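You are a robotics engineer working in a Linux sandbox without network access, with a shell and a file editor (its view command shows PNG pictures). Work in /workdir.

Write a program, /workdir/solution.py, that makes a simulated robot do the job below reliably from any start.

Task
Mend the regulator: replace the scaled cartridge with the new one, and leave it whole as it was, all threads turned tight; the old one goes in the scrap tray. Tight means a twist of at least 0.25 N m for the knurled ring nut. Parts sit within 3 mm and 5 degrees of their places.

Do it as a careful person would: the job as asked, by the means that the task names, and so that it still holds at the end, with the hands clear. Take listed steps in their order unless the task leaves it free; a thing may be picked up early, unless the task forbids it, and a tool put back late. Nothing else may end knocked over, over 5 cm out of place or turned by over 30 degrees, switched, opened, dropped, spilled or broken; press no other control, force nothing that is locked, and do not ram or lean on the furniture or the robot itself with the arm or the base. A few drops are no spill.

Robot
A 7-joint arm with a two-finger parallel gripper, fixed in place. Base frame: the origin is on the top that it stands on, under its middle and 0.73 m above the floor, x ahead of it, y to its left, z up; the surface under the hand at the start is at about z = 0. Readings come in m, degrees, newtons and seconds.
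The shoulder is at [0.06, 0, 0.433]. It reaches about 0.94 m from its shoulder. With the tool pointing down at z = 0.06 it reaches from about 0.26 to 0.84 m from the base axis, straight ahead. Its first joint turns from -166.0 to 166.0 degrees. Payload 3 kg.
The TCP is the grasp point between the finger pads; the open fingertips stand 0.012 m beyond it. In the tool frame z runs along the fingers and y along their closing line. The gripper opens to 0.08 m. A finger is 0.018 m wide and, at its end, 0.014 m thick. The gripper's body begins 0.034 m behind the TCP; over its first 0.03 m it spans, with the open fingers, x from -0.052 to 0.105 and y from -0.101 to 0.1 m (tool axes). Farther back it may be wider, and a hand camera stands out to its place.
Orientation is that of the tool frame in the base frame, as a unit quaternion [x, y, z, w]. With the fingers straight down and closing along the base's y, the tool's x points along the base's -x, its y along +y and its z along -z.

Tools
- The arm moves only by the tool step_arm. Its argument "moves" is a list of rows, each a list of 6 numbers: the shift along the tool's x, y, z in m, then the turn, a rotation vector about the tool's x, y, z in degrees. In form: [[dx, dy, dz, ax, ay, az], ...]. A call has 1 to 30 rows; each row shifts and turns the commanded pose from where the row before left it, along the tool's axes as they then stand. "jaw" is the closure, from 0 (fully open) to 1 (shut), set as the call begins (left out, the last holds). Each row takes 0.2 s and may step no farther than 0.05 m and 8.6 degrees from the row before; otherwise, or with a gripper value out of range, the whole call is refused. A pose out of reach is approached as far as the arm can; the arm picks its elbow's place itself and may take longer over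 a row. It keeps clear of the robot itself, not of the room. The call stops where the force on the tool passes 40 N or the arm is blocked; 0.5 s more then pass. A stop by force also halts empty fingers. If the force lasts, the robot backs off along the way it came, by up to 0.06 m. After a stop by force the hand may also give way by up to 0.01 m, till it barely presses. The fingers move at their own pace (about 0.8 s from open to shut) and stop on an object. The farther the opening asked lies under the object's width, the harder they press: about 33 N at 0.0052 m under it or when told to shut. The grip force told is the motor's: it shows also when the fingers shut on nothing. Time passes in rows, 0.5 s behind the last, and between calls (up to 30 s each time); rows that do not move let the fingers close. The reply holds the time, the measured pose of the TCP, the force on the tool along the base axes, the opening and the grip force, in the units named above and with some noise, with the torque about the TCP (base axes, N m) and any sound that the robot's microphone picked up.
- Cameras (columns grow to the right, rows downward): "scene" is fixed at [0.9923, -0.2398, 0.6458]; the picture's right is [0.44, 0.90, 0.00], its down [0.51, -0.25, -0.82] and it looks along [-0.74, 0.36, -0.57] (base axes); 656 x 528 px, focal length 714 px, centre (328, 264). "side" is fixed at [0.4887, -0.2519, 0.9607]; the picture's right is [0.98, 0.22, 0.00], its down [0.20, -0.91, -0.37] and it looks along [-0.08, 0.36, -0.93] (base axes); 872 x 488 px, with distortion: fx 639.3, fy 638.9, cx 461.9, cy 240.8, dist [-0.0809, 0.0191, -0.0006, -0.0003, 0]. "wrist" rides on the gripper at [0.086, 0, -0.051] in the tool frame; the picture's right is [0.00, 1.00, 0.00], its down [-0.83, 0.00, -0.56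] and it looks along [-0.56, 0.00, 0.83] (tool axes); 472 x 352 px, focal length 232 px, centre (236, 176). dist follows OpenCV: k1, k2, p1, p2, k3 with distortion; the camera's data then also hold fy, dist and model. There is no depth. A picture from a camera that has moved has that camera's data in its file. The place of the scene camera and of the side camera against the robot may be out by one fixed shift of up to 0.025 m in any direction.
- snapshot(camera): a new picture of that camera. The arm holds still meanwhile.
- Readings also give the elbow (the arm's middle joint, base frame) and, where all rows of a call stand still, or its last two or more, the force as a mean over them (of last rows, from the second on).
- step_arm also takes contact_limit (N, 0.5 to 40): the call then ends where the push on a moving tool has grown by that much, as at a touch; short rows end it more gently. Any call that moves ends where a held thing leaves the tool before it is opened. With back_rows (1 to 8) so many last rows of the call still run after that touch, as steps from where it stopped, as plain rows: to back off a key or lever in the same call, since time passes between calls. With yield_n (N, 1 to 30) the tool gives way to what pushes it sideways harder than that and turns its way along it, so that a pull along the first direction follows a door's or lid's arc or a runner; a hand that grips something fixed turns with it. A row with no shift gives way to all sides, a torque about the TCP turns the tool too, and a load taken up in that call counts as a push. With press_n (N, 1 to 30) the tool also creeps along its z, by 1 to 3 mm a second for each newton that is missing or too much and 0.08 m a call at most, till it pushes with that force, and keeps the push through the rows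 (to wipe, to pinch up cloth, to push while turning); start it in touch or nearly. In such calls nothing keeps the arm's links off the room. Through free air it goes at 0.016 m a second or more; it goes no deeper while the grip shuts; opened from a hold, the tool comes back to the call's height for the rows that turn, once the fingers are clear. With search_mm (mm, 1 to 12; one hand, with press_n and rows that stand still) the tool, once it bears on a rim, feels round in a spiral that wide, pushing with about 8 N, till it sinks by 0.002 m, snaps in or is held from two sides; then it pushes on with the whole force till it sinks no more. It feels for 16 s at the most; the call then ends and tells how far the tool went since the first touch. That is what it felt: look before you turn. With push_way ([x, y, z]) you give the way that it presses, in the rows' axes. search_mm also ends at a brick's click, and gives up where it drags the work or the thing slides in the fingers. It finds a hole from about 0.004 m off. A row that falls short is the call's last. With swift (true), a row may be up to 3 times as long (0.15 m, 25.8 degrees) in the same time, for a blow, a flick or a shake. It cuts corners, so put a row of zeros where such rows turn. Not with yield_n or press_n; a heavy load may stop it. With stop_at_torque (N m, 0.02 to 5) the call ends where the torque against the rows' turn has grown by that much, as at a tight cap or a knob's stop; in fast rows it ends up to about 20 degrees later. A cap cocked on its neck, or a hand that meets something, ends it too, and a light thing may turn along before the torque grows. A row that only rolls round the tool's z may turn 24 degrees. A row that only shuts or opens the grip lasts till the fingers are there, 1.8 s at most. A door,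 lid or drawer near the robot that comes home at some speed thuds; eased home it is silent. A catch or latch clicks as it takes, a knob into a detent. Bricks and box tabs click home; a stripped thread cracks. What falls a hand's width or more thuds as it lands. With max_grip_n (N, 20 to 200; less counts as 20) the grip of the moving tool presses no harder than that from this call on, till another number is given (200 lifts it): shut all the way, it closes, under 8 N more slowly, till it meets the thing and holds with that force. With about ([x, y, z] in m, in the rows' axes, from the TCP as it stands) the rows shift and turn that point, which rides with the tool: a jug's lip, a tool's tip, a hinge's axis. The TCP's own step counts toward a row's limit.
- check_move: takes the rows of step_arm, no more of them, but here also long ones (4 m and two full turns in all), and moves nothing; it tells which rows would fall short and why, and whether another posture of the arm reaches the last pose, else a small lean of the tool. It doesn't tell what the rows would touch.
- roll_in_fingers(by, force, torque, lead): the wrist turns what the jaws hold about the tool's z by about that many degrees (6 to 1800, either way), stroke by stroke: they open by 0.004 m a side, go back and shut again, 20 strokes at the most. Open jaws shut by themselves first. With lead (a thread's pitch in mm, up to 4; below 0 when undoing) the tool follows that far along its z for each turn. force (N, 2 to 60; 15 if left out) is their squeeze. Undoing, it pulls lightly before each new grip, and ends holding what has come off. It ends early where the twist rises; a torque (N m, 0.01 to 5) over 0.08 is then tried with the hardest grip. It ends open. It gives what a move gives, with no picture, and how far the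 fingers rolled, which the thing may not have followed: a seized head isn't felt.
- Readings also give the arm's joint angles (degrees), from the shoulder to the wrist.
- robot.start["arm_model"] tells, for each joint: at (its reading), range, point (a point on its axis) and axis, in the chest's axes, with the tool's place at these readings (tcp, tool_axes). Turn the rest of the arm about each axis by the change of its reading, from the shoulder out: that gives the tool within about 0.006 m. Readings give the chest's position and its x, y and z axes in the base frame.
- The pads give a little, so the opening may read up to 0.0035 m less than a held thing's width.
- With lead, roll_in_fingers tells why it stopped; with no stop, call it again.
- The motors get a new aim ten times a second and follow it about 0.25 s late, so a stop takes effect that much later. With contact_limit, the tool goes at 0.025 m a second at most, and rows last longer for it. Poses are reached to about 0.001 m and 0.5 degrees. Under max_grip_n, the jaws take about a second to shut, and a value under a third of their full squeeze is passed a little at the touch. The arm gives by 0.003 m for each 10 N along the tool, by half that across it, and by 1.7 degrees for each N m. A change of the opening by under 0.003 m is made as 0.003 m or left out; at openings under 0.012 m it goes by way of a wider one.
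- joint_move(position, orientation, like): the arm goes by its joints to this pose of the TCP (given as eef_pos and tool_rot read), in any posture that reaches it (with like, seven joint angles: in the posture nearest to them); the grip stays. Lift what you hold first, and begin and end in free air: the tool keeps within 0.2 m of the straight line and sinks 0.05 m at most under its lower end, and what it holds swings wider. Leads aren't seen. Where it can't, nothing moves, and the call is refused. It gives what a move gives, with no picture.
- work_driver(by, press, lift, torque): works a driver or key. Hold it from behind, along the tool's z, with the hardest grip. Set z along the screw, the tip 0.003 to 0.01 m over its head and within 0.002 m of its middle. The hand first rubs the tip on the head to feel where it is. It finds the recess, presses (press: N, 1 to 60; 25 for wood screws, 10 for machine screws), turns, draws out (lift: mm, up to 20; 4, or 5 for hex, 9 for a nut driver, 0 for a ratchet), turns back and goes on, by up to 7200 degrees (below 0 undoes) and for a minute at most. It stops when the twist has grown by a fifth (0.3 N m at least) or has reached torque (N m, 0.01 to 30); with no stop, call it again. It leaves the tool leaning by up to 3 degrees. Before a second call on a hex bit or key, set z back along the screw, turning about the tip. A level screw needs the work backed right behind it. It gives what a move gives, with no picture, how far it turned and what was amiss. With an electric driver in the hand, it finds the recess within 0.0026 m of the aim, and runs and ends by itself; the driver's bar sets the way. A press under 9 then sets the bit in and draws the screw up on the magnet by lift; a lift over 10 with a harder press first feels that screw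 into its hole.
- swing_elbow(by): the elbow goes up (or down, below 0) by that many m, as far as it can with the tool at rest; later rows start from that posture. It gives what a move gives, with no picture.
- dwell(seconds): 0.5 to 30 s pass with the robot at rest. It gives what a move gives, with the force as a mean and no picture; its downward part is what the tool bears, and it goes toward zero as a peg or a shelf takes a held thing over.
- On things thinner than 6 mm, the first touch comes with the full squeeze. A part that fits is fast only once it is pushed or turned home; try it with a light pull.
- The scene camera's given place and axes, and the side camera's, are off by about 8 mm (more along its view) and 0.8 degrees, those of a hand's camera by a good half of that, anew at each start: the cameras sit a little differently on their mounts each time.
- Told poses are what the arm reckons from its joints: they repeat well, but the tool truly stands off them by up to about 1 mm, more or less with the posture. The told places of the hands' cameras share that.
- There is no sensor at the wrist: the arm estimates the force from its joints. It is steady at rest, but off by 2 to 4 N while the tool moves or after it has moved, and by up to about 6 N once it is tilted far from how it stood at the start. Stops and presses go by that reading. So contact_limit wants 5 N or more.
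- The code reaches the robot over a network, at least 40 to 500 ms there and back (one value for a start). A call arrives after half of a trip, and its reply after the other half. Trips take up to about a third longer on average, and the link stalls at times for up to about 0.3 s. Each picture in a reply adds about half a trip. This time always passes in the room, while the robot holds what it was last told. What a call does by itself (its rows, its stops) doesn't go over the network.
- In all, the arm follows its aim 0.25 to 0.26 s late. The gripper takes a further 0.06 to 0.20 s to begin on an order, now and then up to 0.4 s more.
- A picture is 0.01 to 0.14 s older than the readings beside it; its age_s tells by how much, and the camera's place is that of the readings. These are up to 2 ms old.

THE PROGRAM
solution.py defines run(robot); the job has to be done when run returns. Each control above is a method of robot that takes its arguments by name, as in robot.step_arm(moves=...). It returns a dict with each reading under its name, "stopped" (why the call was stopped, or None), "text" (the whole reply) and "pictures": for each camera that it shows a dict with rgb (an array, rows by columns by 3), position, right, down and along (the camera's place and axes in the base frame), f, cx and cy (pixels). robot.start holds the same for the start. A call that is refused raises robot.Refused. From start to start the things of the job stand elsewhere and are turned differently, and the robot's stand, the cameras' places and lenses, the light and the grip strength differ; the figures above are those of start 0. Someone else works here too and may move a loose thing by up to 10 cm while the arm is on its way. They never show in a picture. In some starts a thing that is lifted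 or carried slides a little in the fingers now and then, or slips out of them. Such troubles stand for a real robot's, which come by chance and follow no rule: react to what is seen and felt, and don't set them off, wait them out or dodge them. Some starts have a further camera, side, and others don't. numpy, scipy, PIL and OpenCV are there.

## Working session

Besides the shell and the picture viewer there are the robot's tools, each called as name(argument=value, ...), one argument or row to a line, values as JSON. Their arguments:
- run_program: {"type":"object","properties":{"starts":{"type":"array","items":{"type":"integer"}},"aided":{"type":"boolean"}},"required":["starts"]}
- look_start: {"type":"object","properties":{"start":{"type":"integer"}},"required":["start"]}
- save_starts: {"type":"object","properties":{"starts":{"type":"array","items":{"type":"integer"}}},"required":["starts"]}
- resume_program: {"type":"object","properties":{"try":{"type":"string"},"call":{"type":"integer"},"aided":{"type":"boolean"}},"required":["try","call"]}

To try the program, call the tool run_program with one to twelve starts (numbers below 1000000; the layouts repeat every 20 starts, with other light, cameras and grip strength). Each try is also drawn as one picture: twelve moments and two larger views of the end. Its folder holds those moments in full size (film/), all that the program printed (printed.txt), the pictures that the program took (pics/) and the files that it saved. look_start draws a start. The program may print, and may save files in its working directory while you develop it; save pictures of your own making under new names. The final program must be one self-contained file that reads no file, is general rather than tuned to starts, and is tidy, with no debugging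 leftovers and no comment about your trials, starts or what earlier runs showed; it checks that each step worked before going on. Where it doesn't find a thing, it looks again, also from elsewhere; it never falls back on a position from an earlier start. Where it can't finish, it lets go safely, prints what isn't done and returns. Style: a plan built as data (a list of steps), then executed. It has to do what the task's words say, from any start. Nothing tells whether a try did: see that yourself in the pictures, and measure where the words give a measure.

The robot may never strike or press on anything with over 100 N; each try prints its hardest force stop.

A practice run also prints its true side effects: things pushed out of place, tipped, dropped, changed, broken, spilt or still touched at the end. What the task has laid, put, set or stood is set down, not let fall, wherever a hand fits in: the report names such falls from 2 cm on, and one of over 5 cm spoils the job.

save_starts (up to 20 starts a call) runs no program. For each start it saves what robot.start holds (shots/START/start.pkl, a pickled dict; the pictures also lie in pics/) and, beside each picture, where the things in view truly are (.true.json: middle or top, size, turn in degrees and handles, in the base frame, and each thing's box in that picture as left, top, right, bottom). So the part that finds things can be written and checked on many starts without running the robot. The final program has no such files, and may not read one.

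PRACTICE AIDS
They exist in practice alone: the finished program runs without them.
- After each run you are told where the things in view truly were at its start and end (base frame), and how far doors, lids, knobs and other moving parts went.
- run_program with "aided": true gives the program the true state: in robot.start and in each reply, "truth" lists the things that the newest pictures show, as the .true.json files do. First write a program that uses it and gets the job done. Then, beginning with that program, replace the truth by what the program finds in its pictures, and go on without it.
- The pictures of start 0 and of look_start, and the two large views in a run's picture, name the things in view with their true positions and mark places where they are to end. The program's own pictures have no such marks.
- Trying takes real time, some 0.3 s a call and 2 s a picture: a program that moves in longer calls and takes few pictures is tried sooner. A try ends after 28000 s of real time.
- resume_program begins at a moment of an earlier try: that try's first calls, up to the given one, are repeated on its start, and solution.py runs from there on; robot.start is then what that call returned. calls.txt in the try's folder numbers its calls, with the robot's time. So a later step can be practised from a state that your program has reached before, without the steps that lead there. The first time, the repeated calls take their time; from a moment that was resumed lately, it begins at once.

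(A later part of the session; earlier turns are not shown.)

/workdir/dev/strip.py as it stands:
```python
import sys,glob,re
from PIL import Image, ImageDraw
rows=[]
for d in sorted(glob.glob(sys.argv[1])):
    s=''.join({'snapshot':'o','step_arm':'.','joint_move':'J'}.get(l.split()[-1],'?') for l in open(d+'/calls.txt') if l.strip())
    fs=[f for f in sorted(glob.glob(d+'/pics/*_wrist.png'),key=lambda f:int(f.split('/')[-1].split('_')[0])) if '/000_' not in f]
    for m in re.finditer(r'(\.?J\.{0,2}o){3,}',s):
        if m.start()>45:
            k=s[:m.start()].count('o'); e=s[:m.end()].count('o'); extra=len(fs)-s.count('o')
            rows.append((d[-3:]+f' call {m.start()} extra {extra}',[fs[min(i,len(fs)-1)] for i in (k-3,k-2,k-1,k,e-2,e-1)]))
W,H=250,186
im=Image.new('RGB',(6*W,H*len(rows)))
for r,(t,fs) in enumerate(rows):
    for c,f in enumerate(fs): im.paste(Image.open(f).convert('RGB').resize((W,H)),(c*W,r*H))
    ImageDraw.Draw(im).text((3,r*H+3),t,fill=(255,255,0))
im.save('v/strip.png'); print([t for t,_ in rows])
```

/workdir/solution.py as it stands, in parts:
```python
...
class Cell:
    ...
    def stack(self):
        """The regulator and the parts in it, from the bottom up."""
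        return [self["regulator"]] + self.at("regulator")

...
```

View /workdir/v/ends.png

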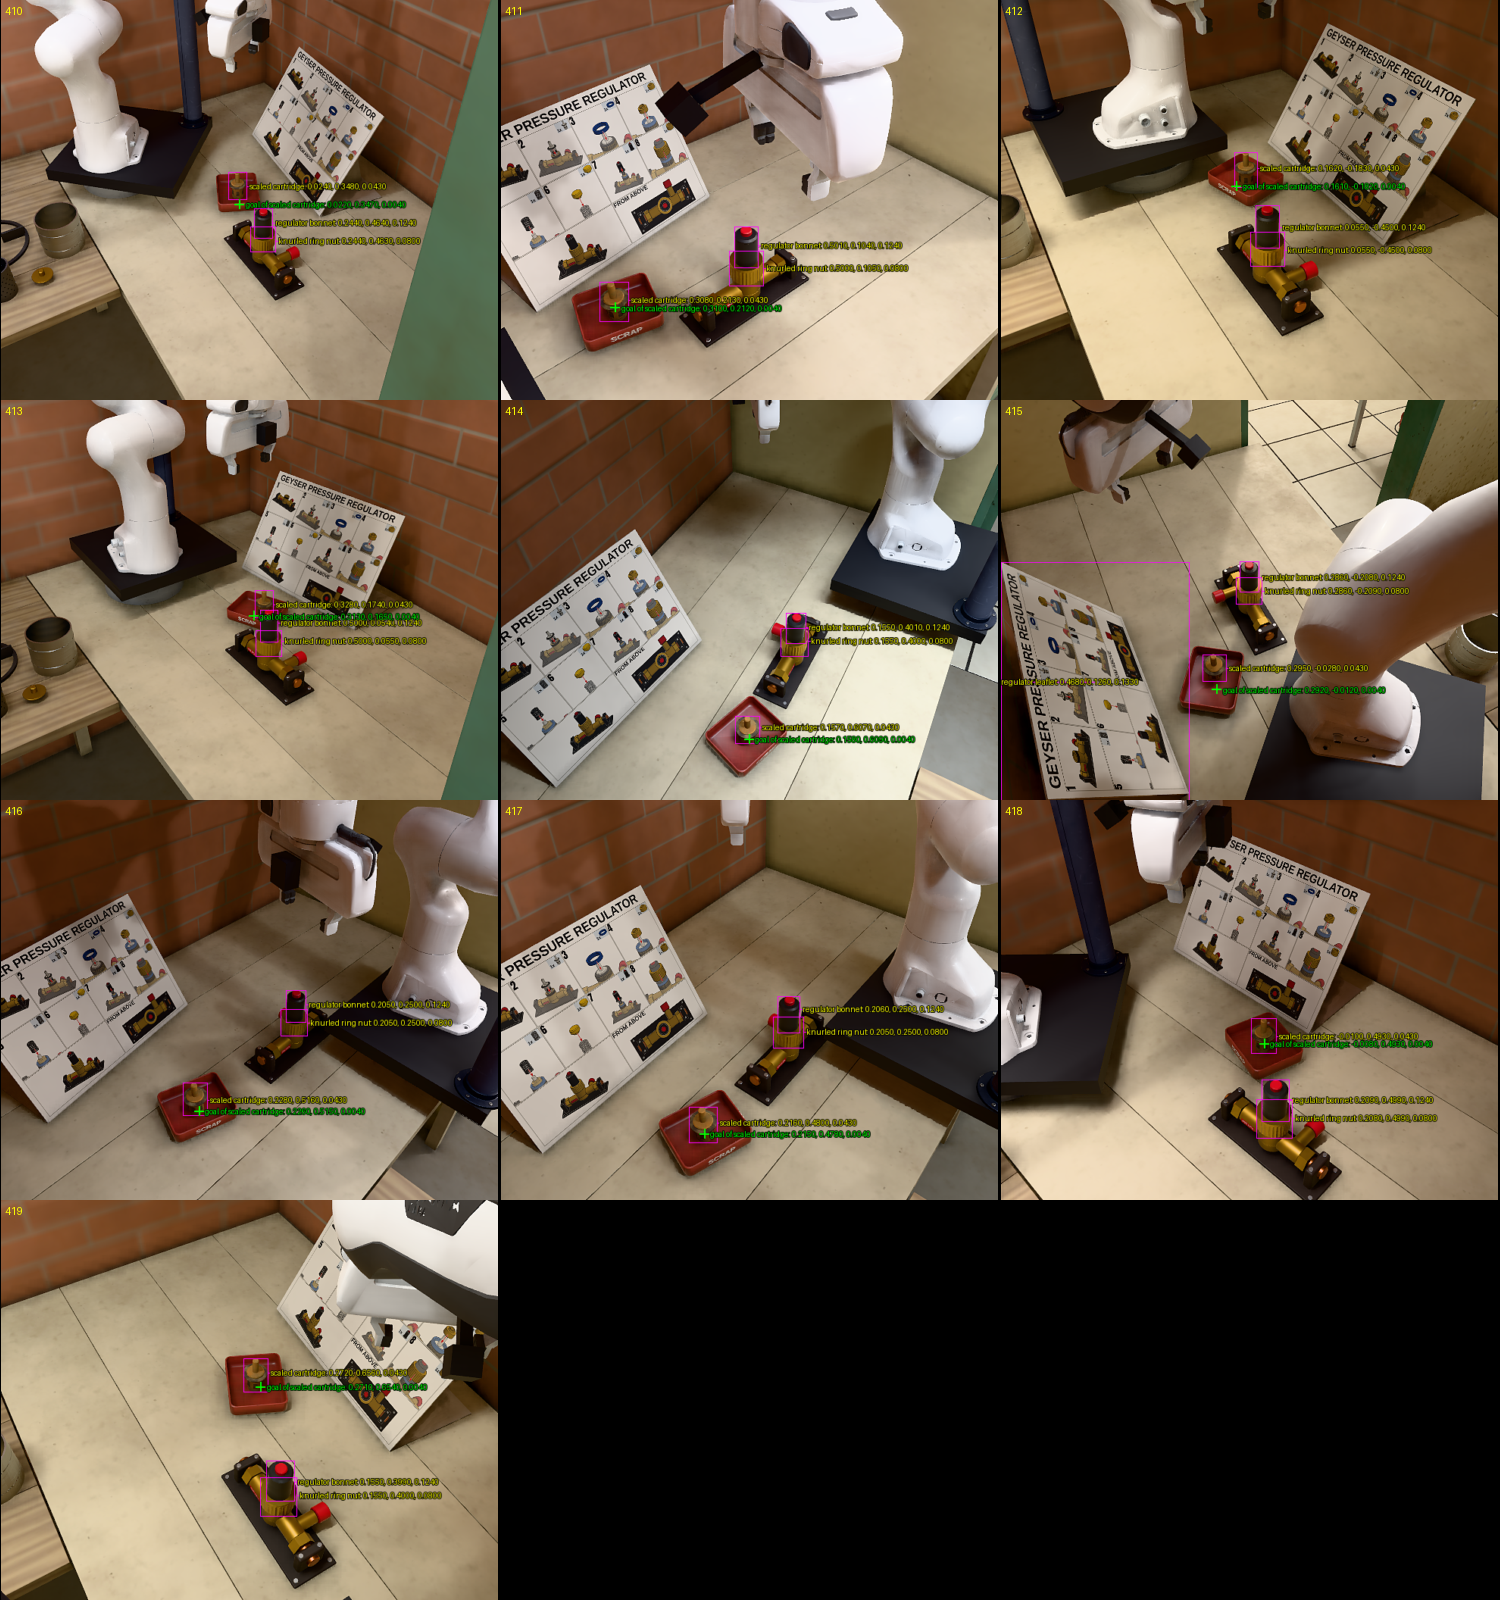

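```bash
cd /workdir && python3 - <<'E'
from PIL import Image
im=Image.open('v/strip.png'); h=im.height//2
im.crop((0,0,im.width,h)).save('v/strip_a.png'); im.crop((0,h,im.width,im.height)).save('v/strip_b.png')
E
grep -v -E "snapshot|step_arm|joint_move" runs/075_start416/calls.txt
```

```text
(no output)
```

View /workdir/v/strip_a.png

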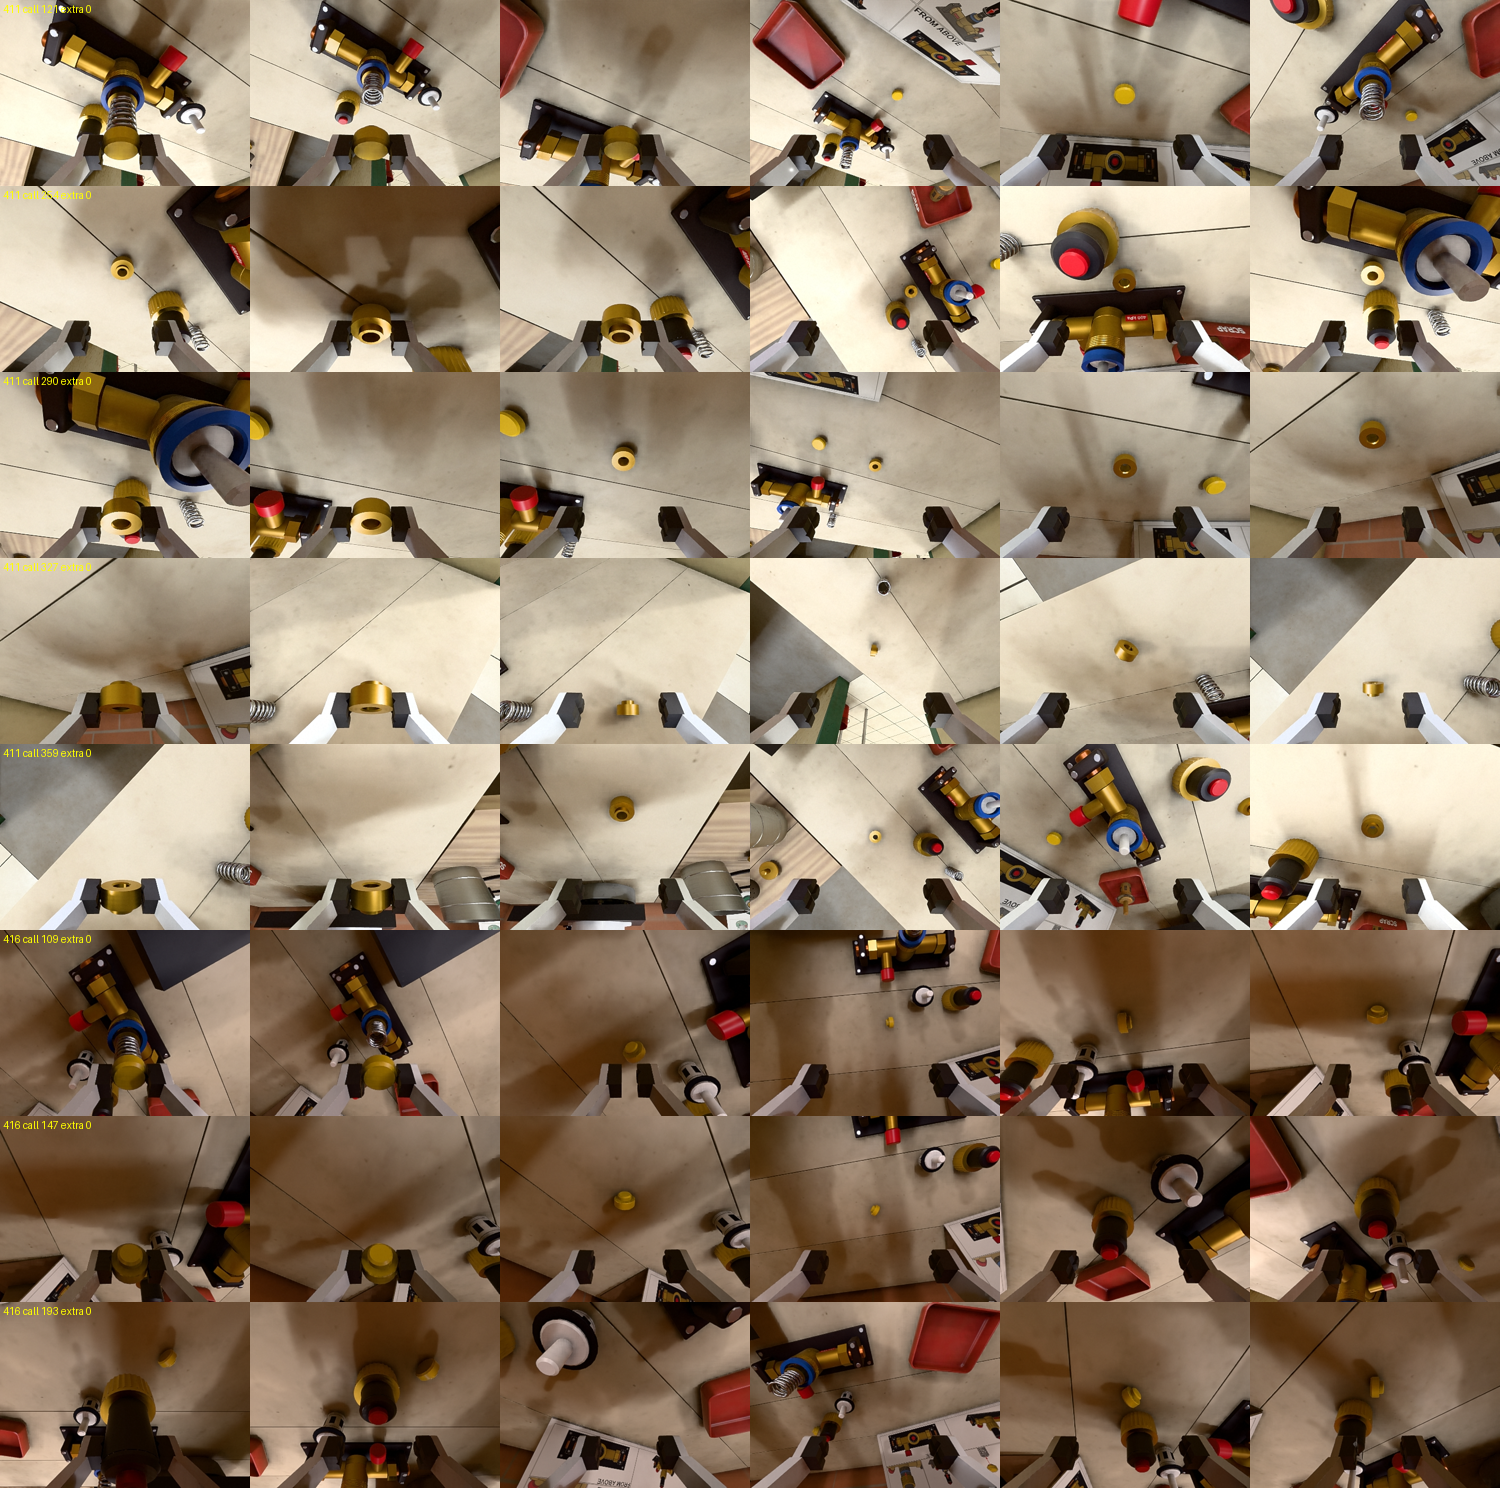

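View /workdir/v/strip_b.png

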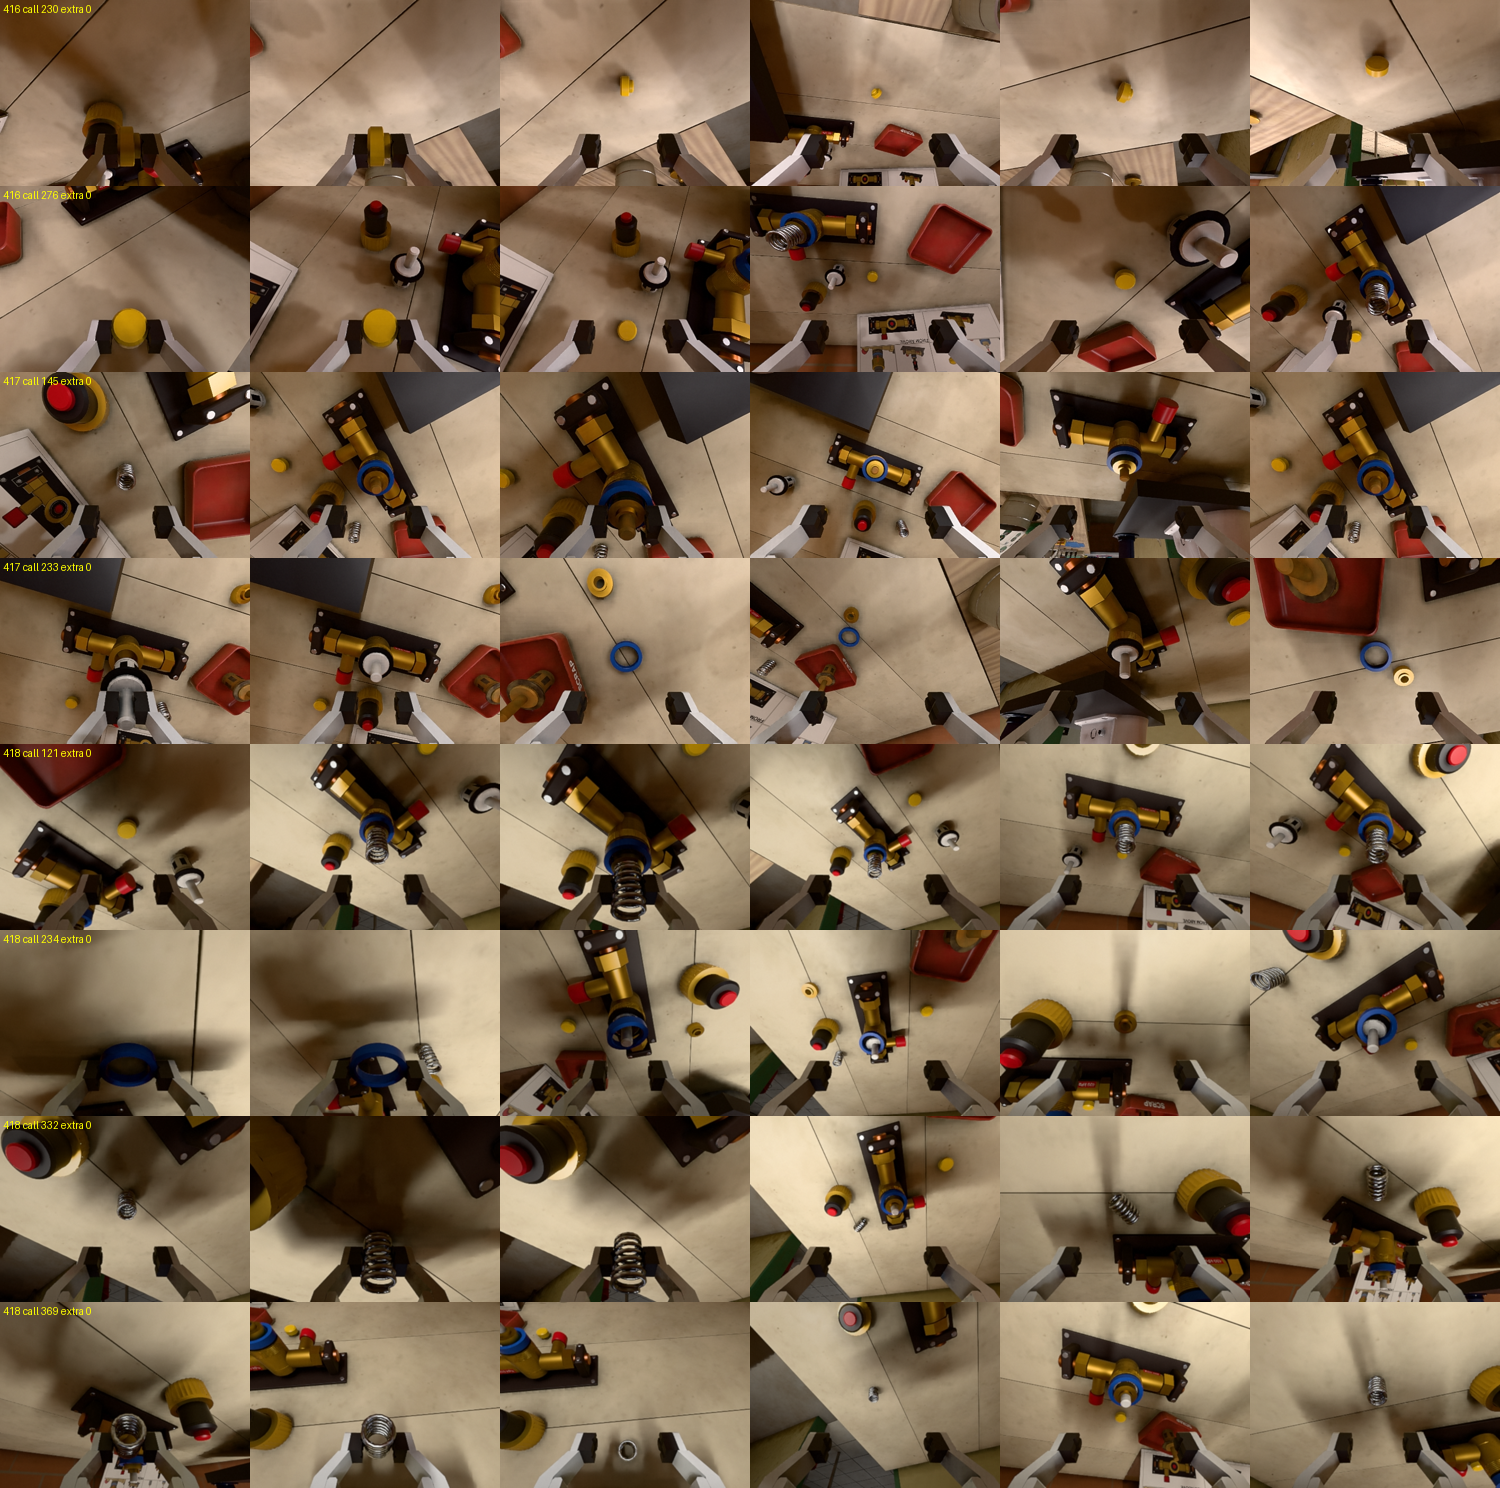

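```bash
cd /workdir && python3 dev/strip.py 'runs/074_start*' && python3 - <<'E'
import glob
from PIL import Image, ImageDraw
ds=sorted(glob.glob('runs/07[45]_start*'))
im=Image.new('RGB',(1400,4*240))
for i,d in enumerate(ds):
    fs=sorted(glob.glob(d+'/pics/*_wrist.png'),key=lambda f:int(f.split('/')[-1].split('_')[0]))
    a=Image.open(fs[-8]).convert('RGB'); w,h=a.size; a=a.crop((w//2-140,h//2-110,w//2+140,h//2+130)); ImageDraw.Draw(a).text((3,3),d[-3:],fill=(255,0,255)); im.paste(a,((i%5)*280,(i//5)*240))
im.save('v/stack.png')
E
cmp solution.py bak/solution_073.py && cmp solution.py runs/075_start419/solution.py && echo same
```

```text
['400 call 169 extra 0', '402 call 211 extra 0', '405 call 213 extra 0', '408 call 206 extra 0']
same
```

View /workdir/v/strip.png

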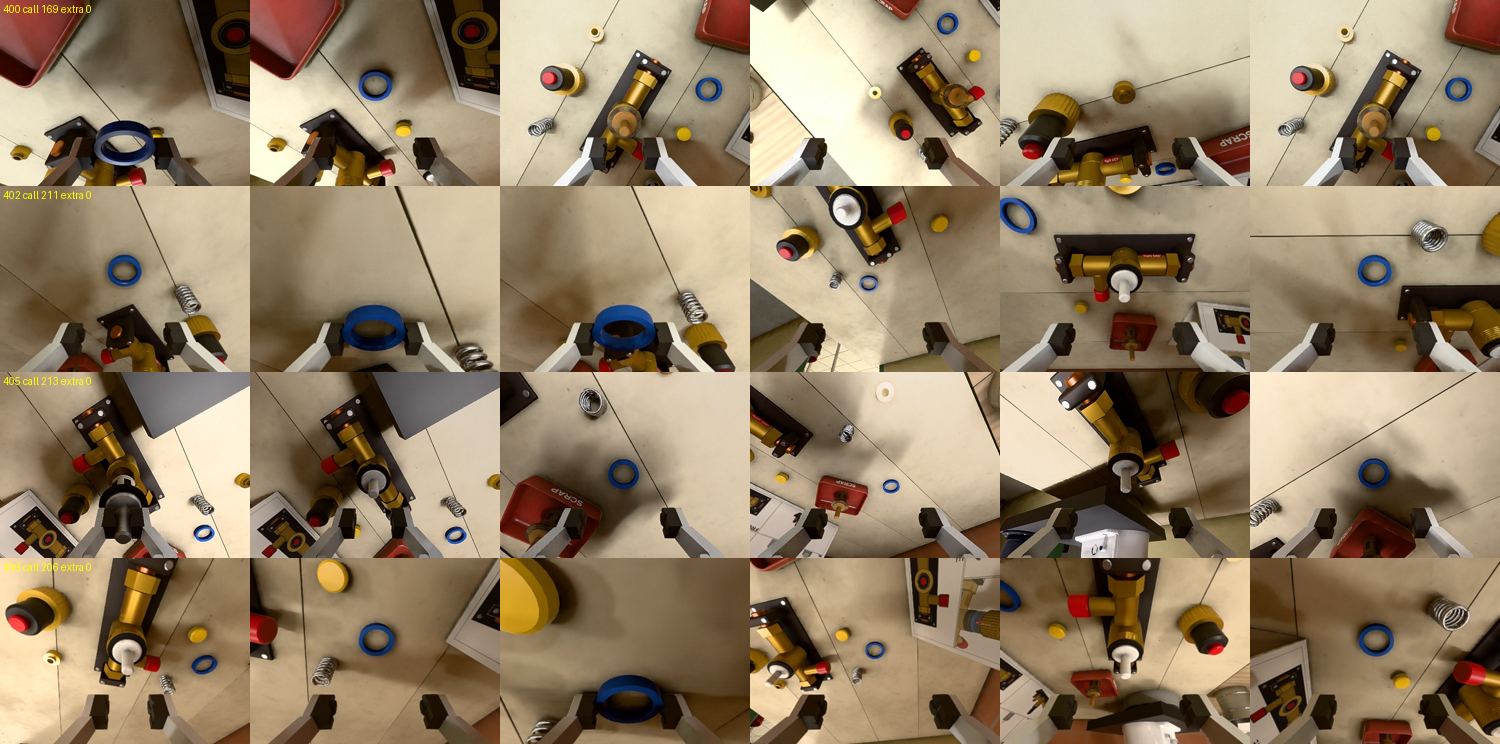

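View /workdir/v/stack.png

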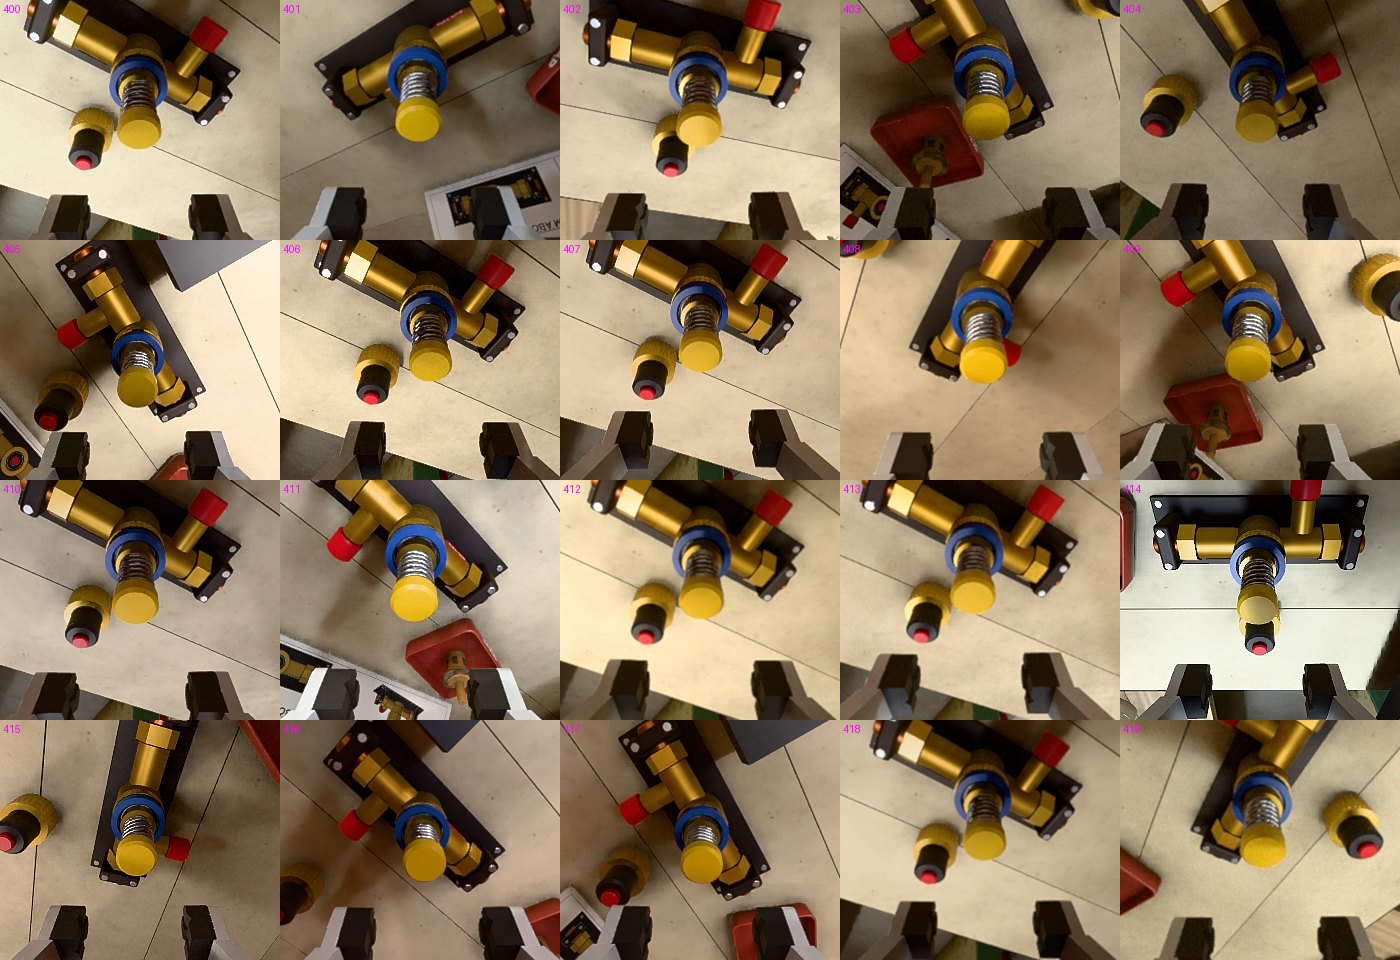

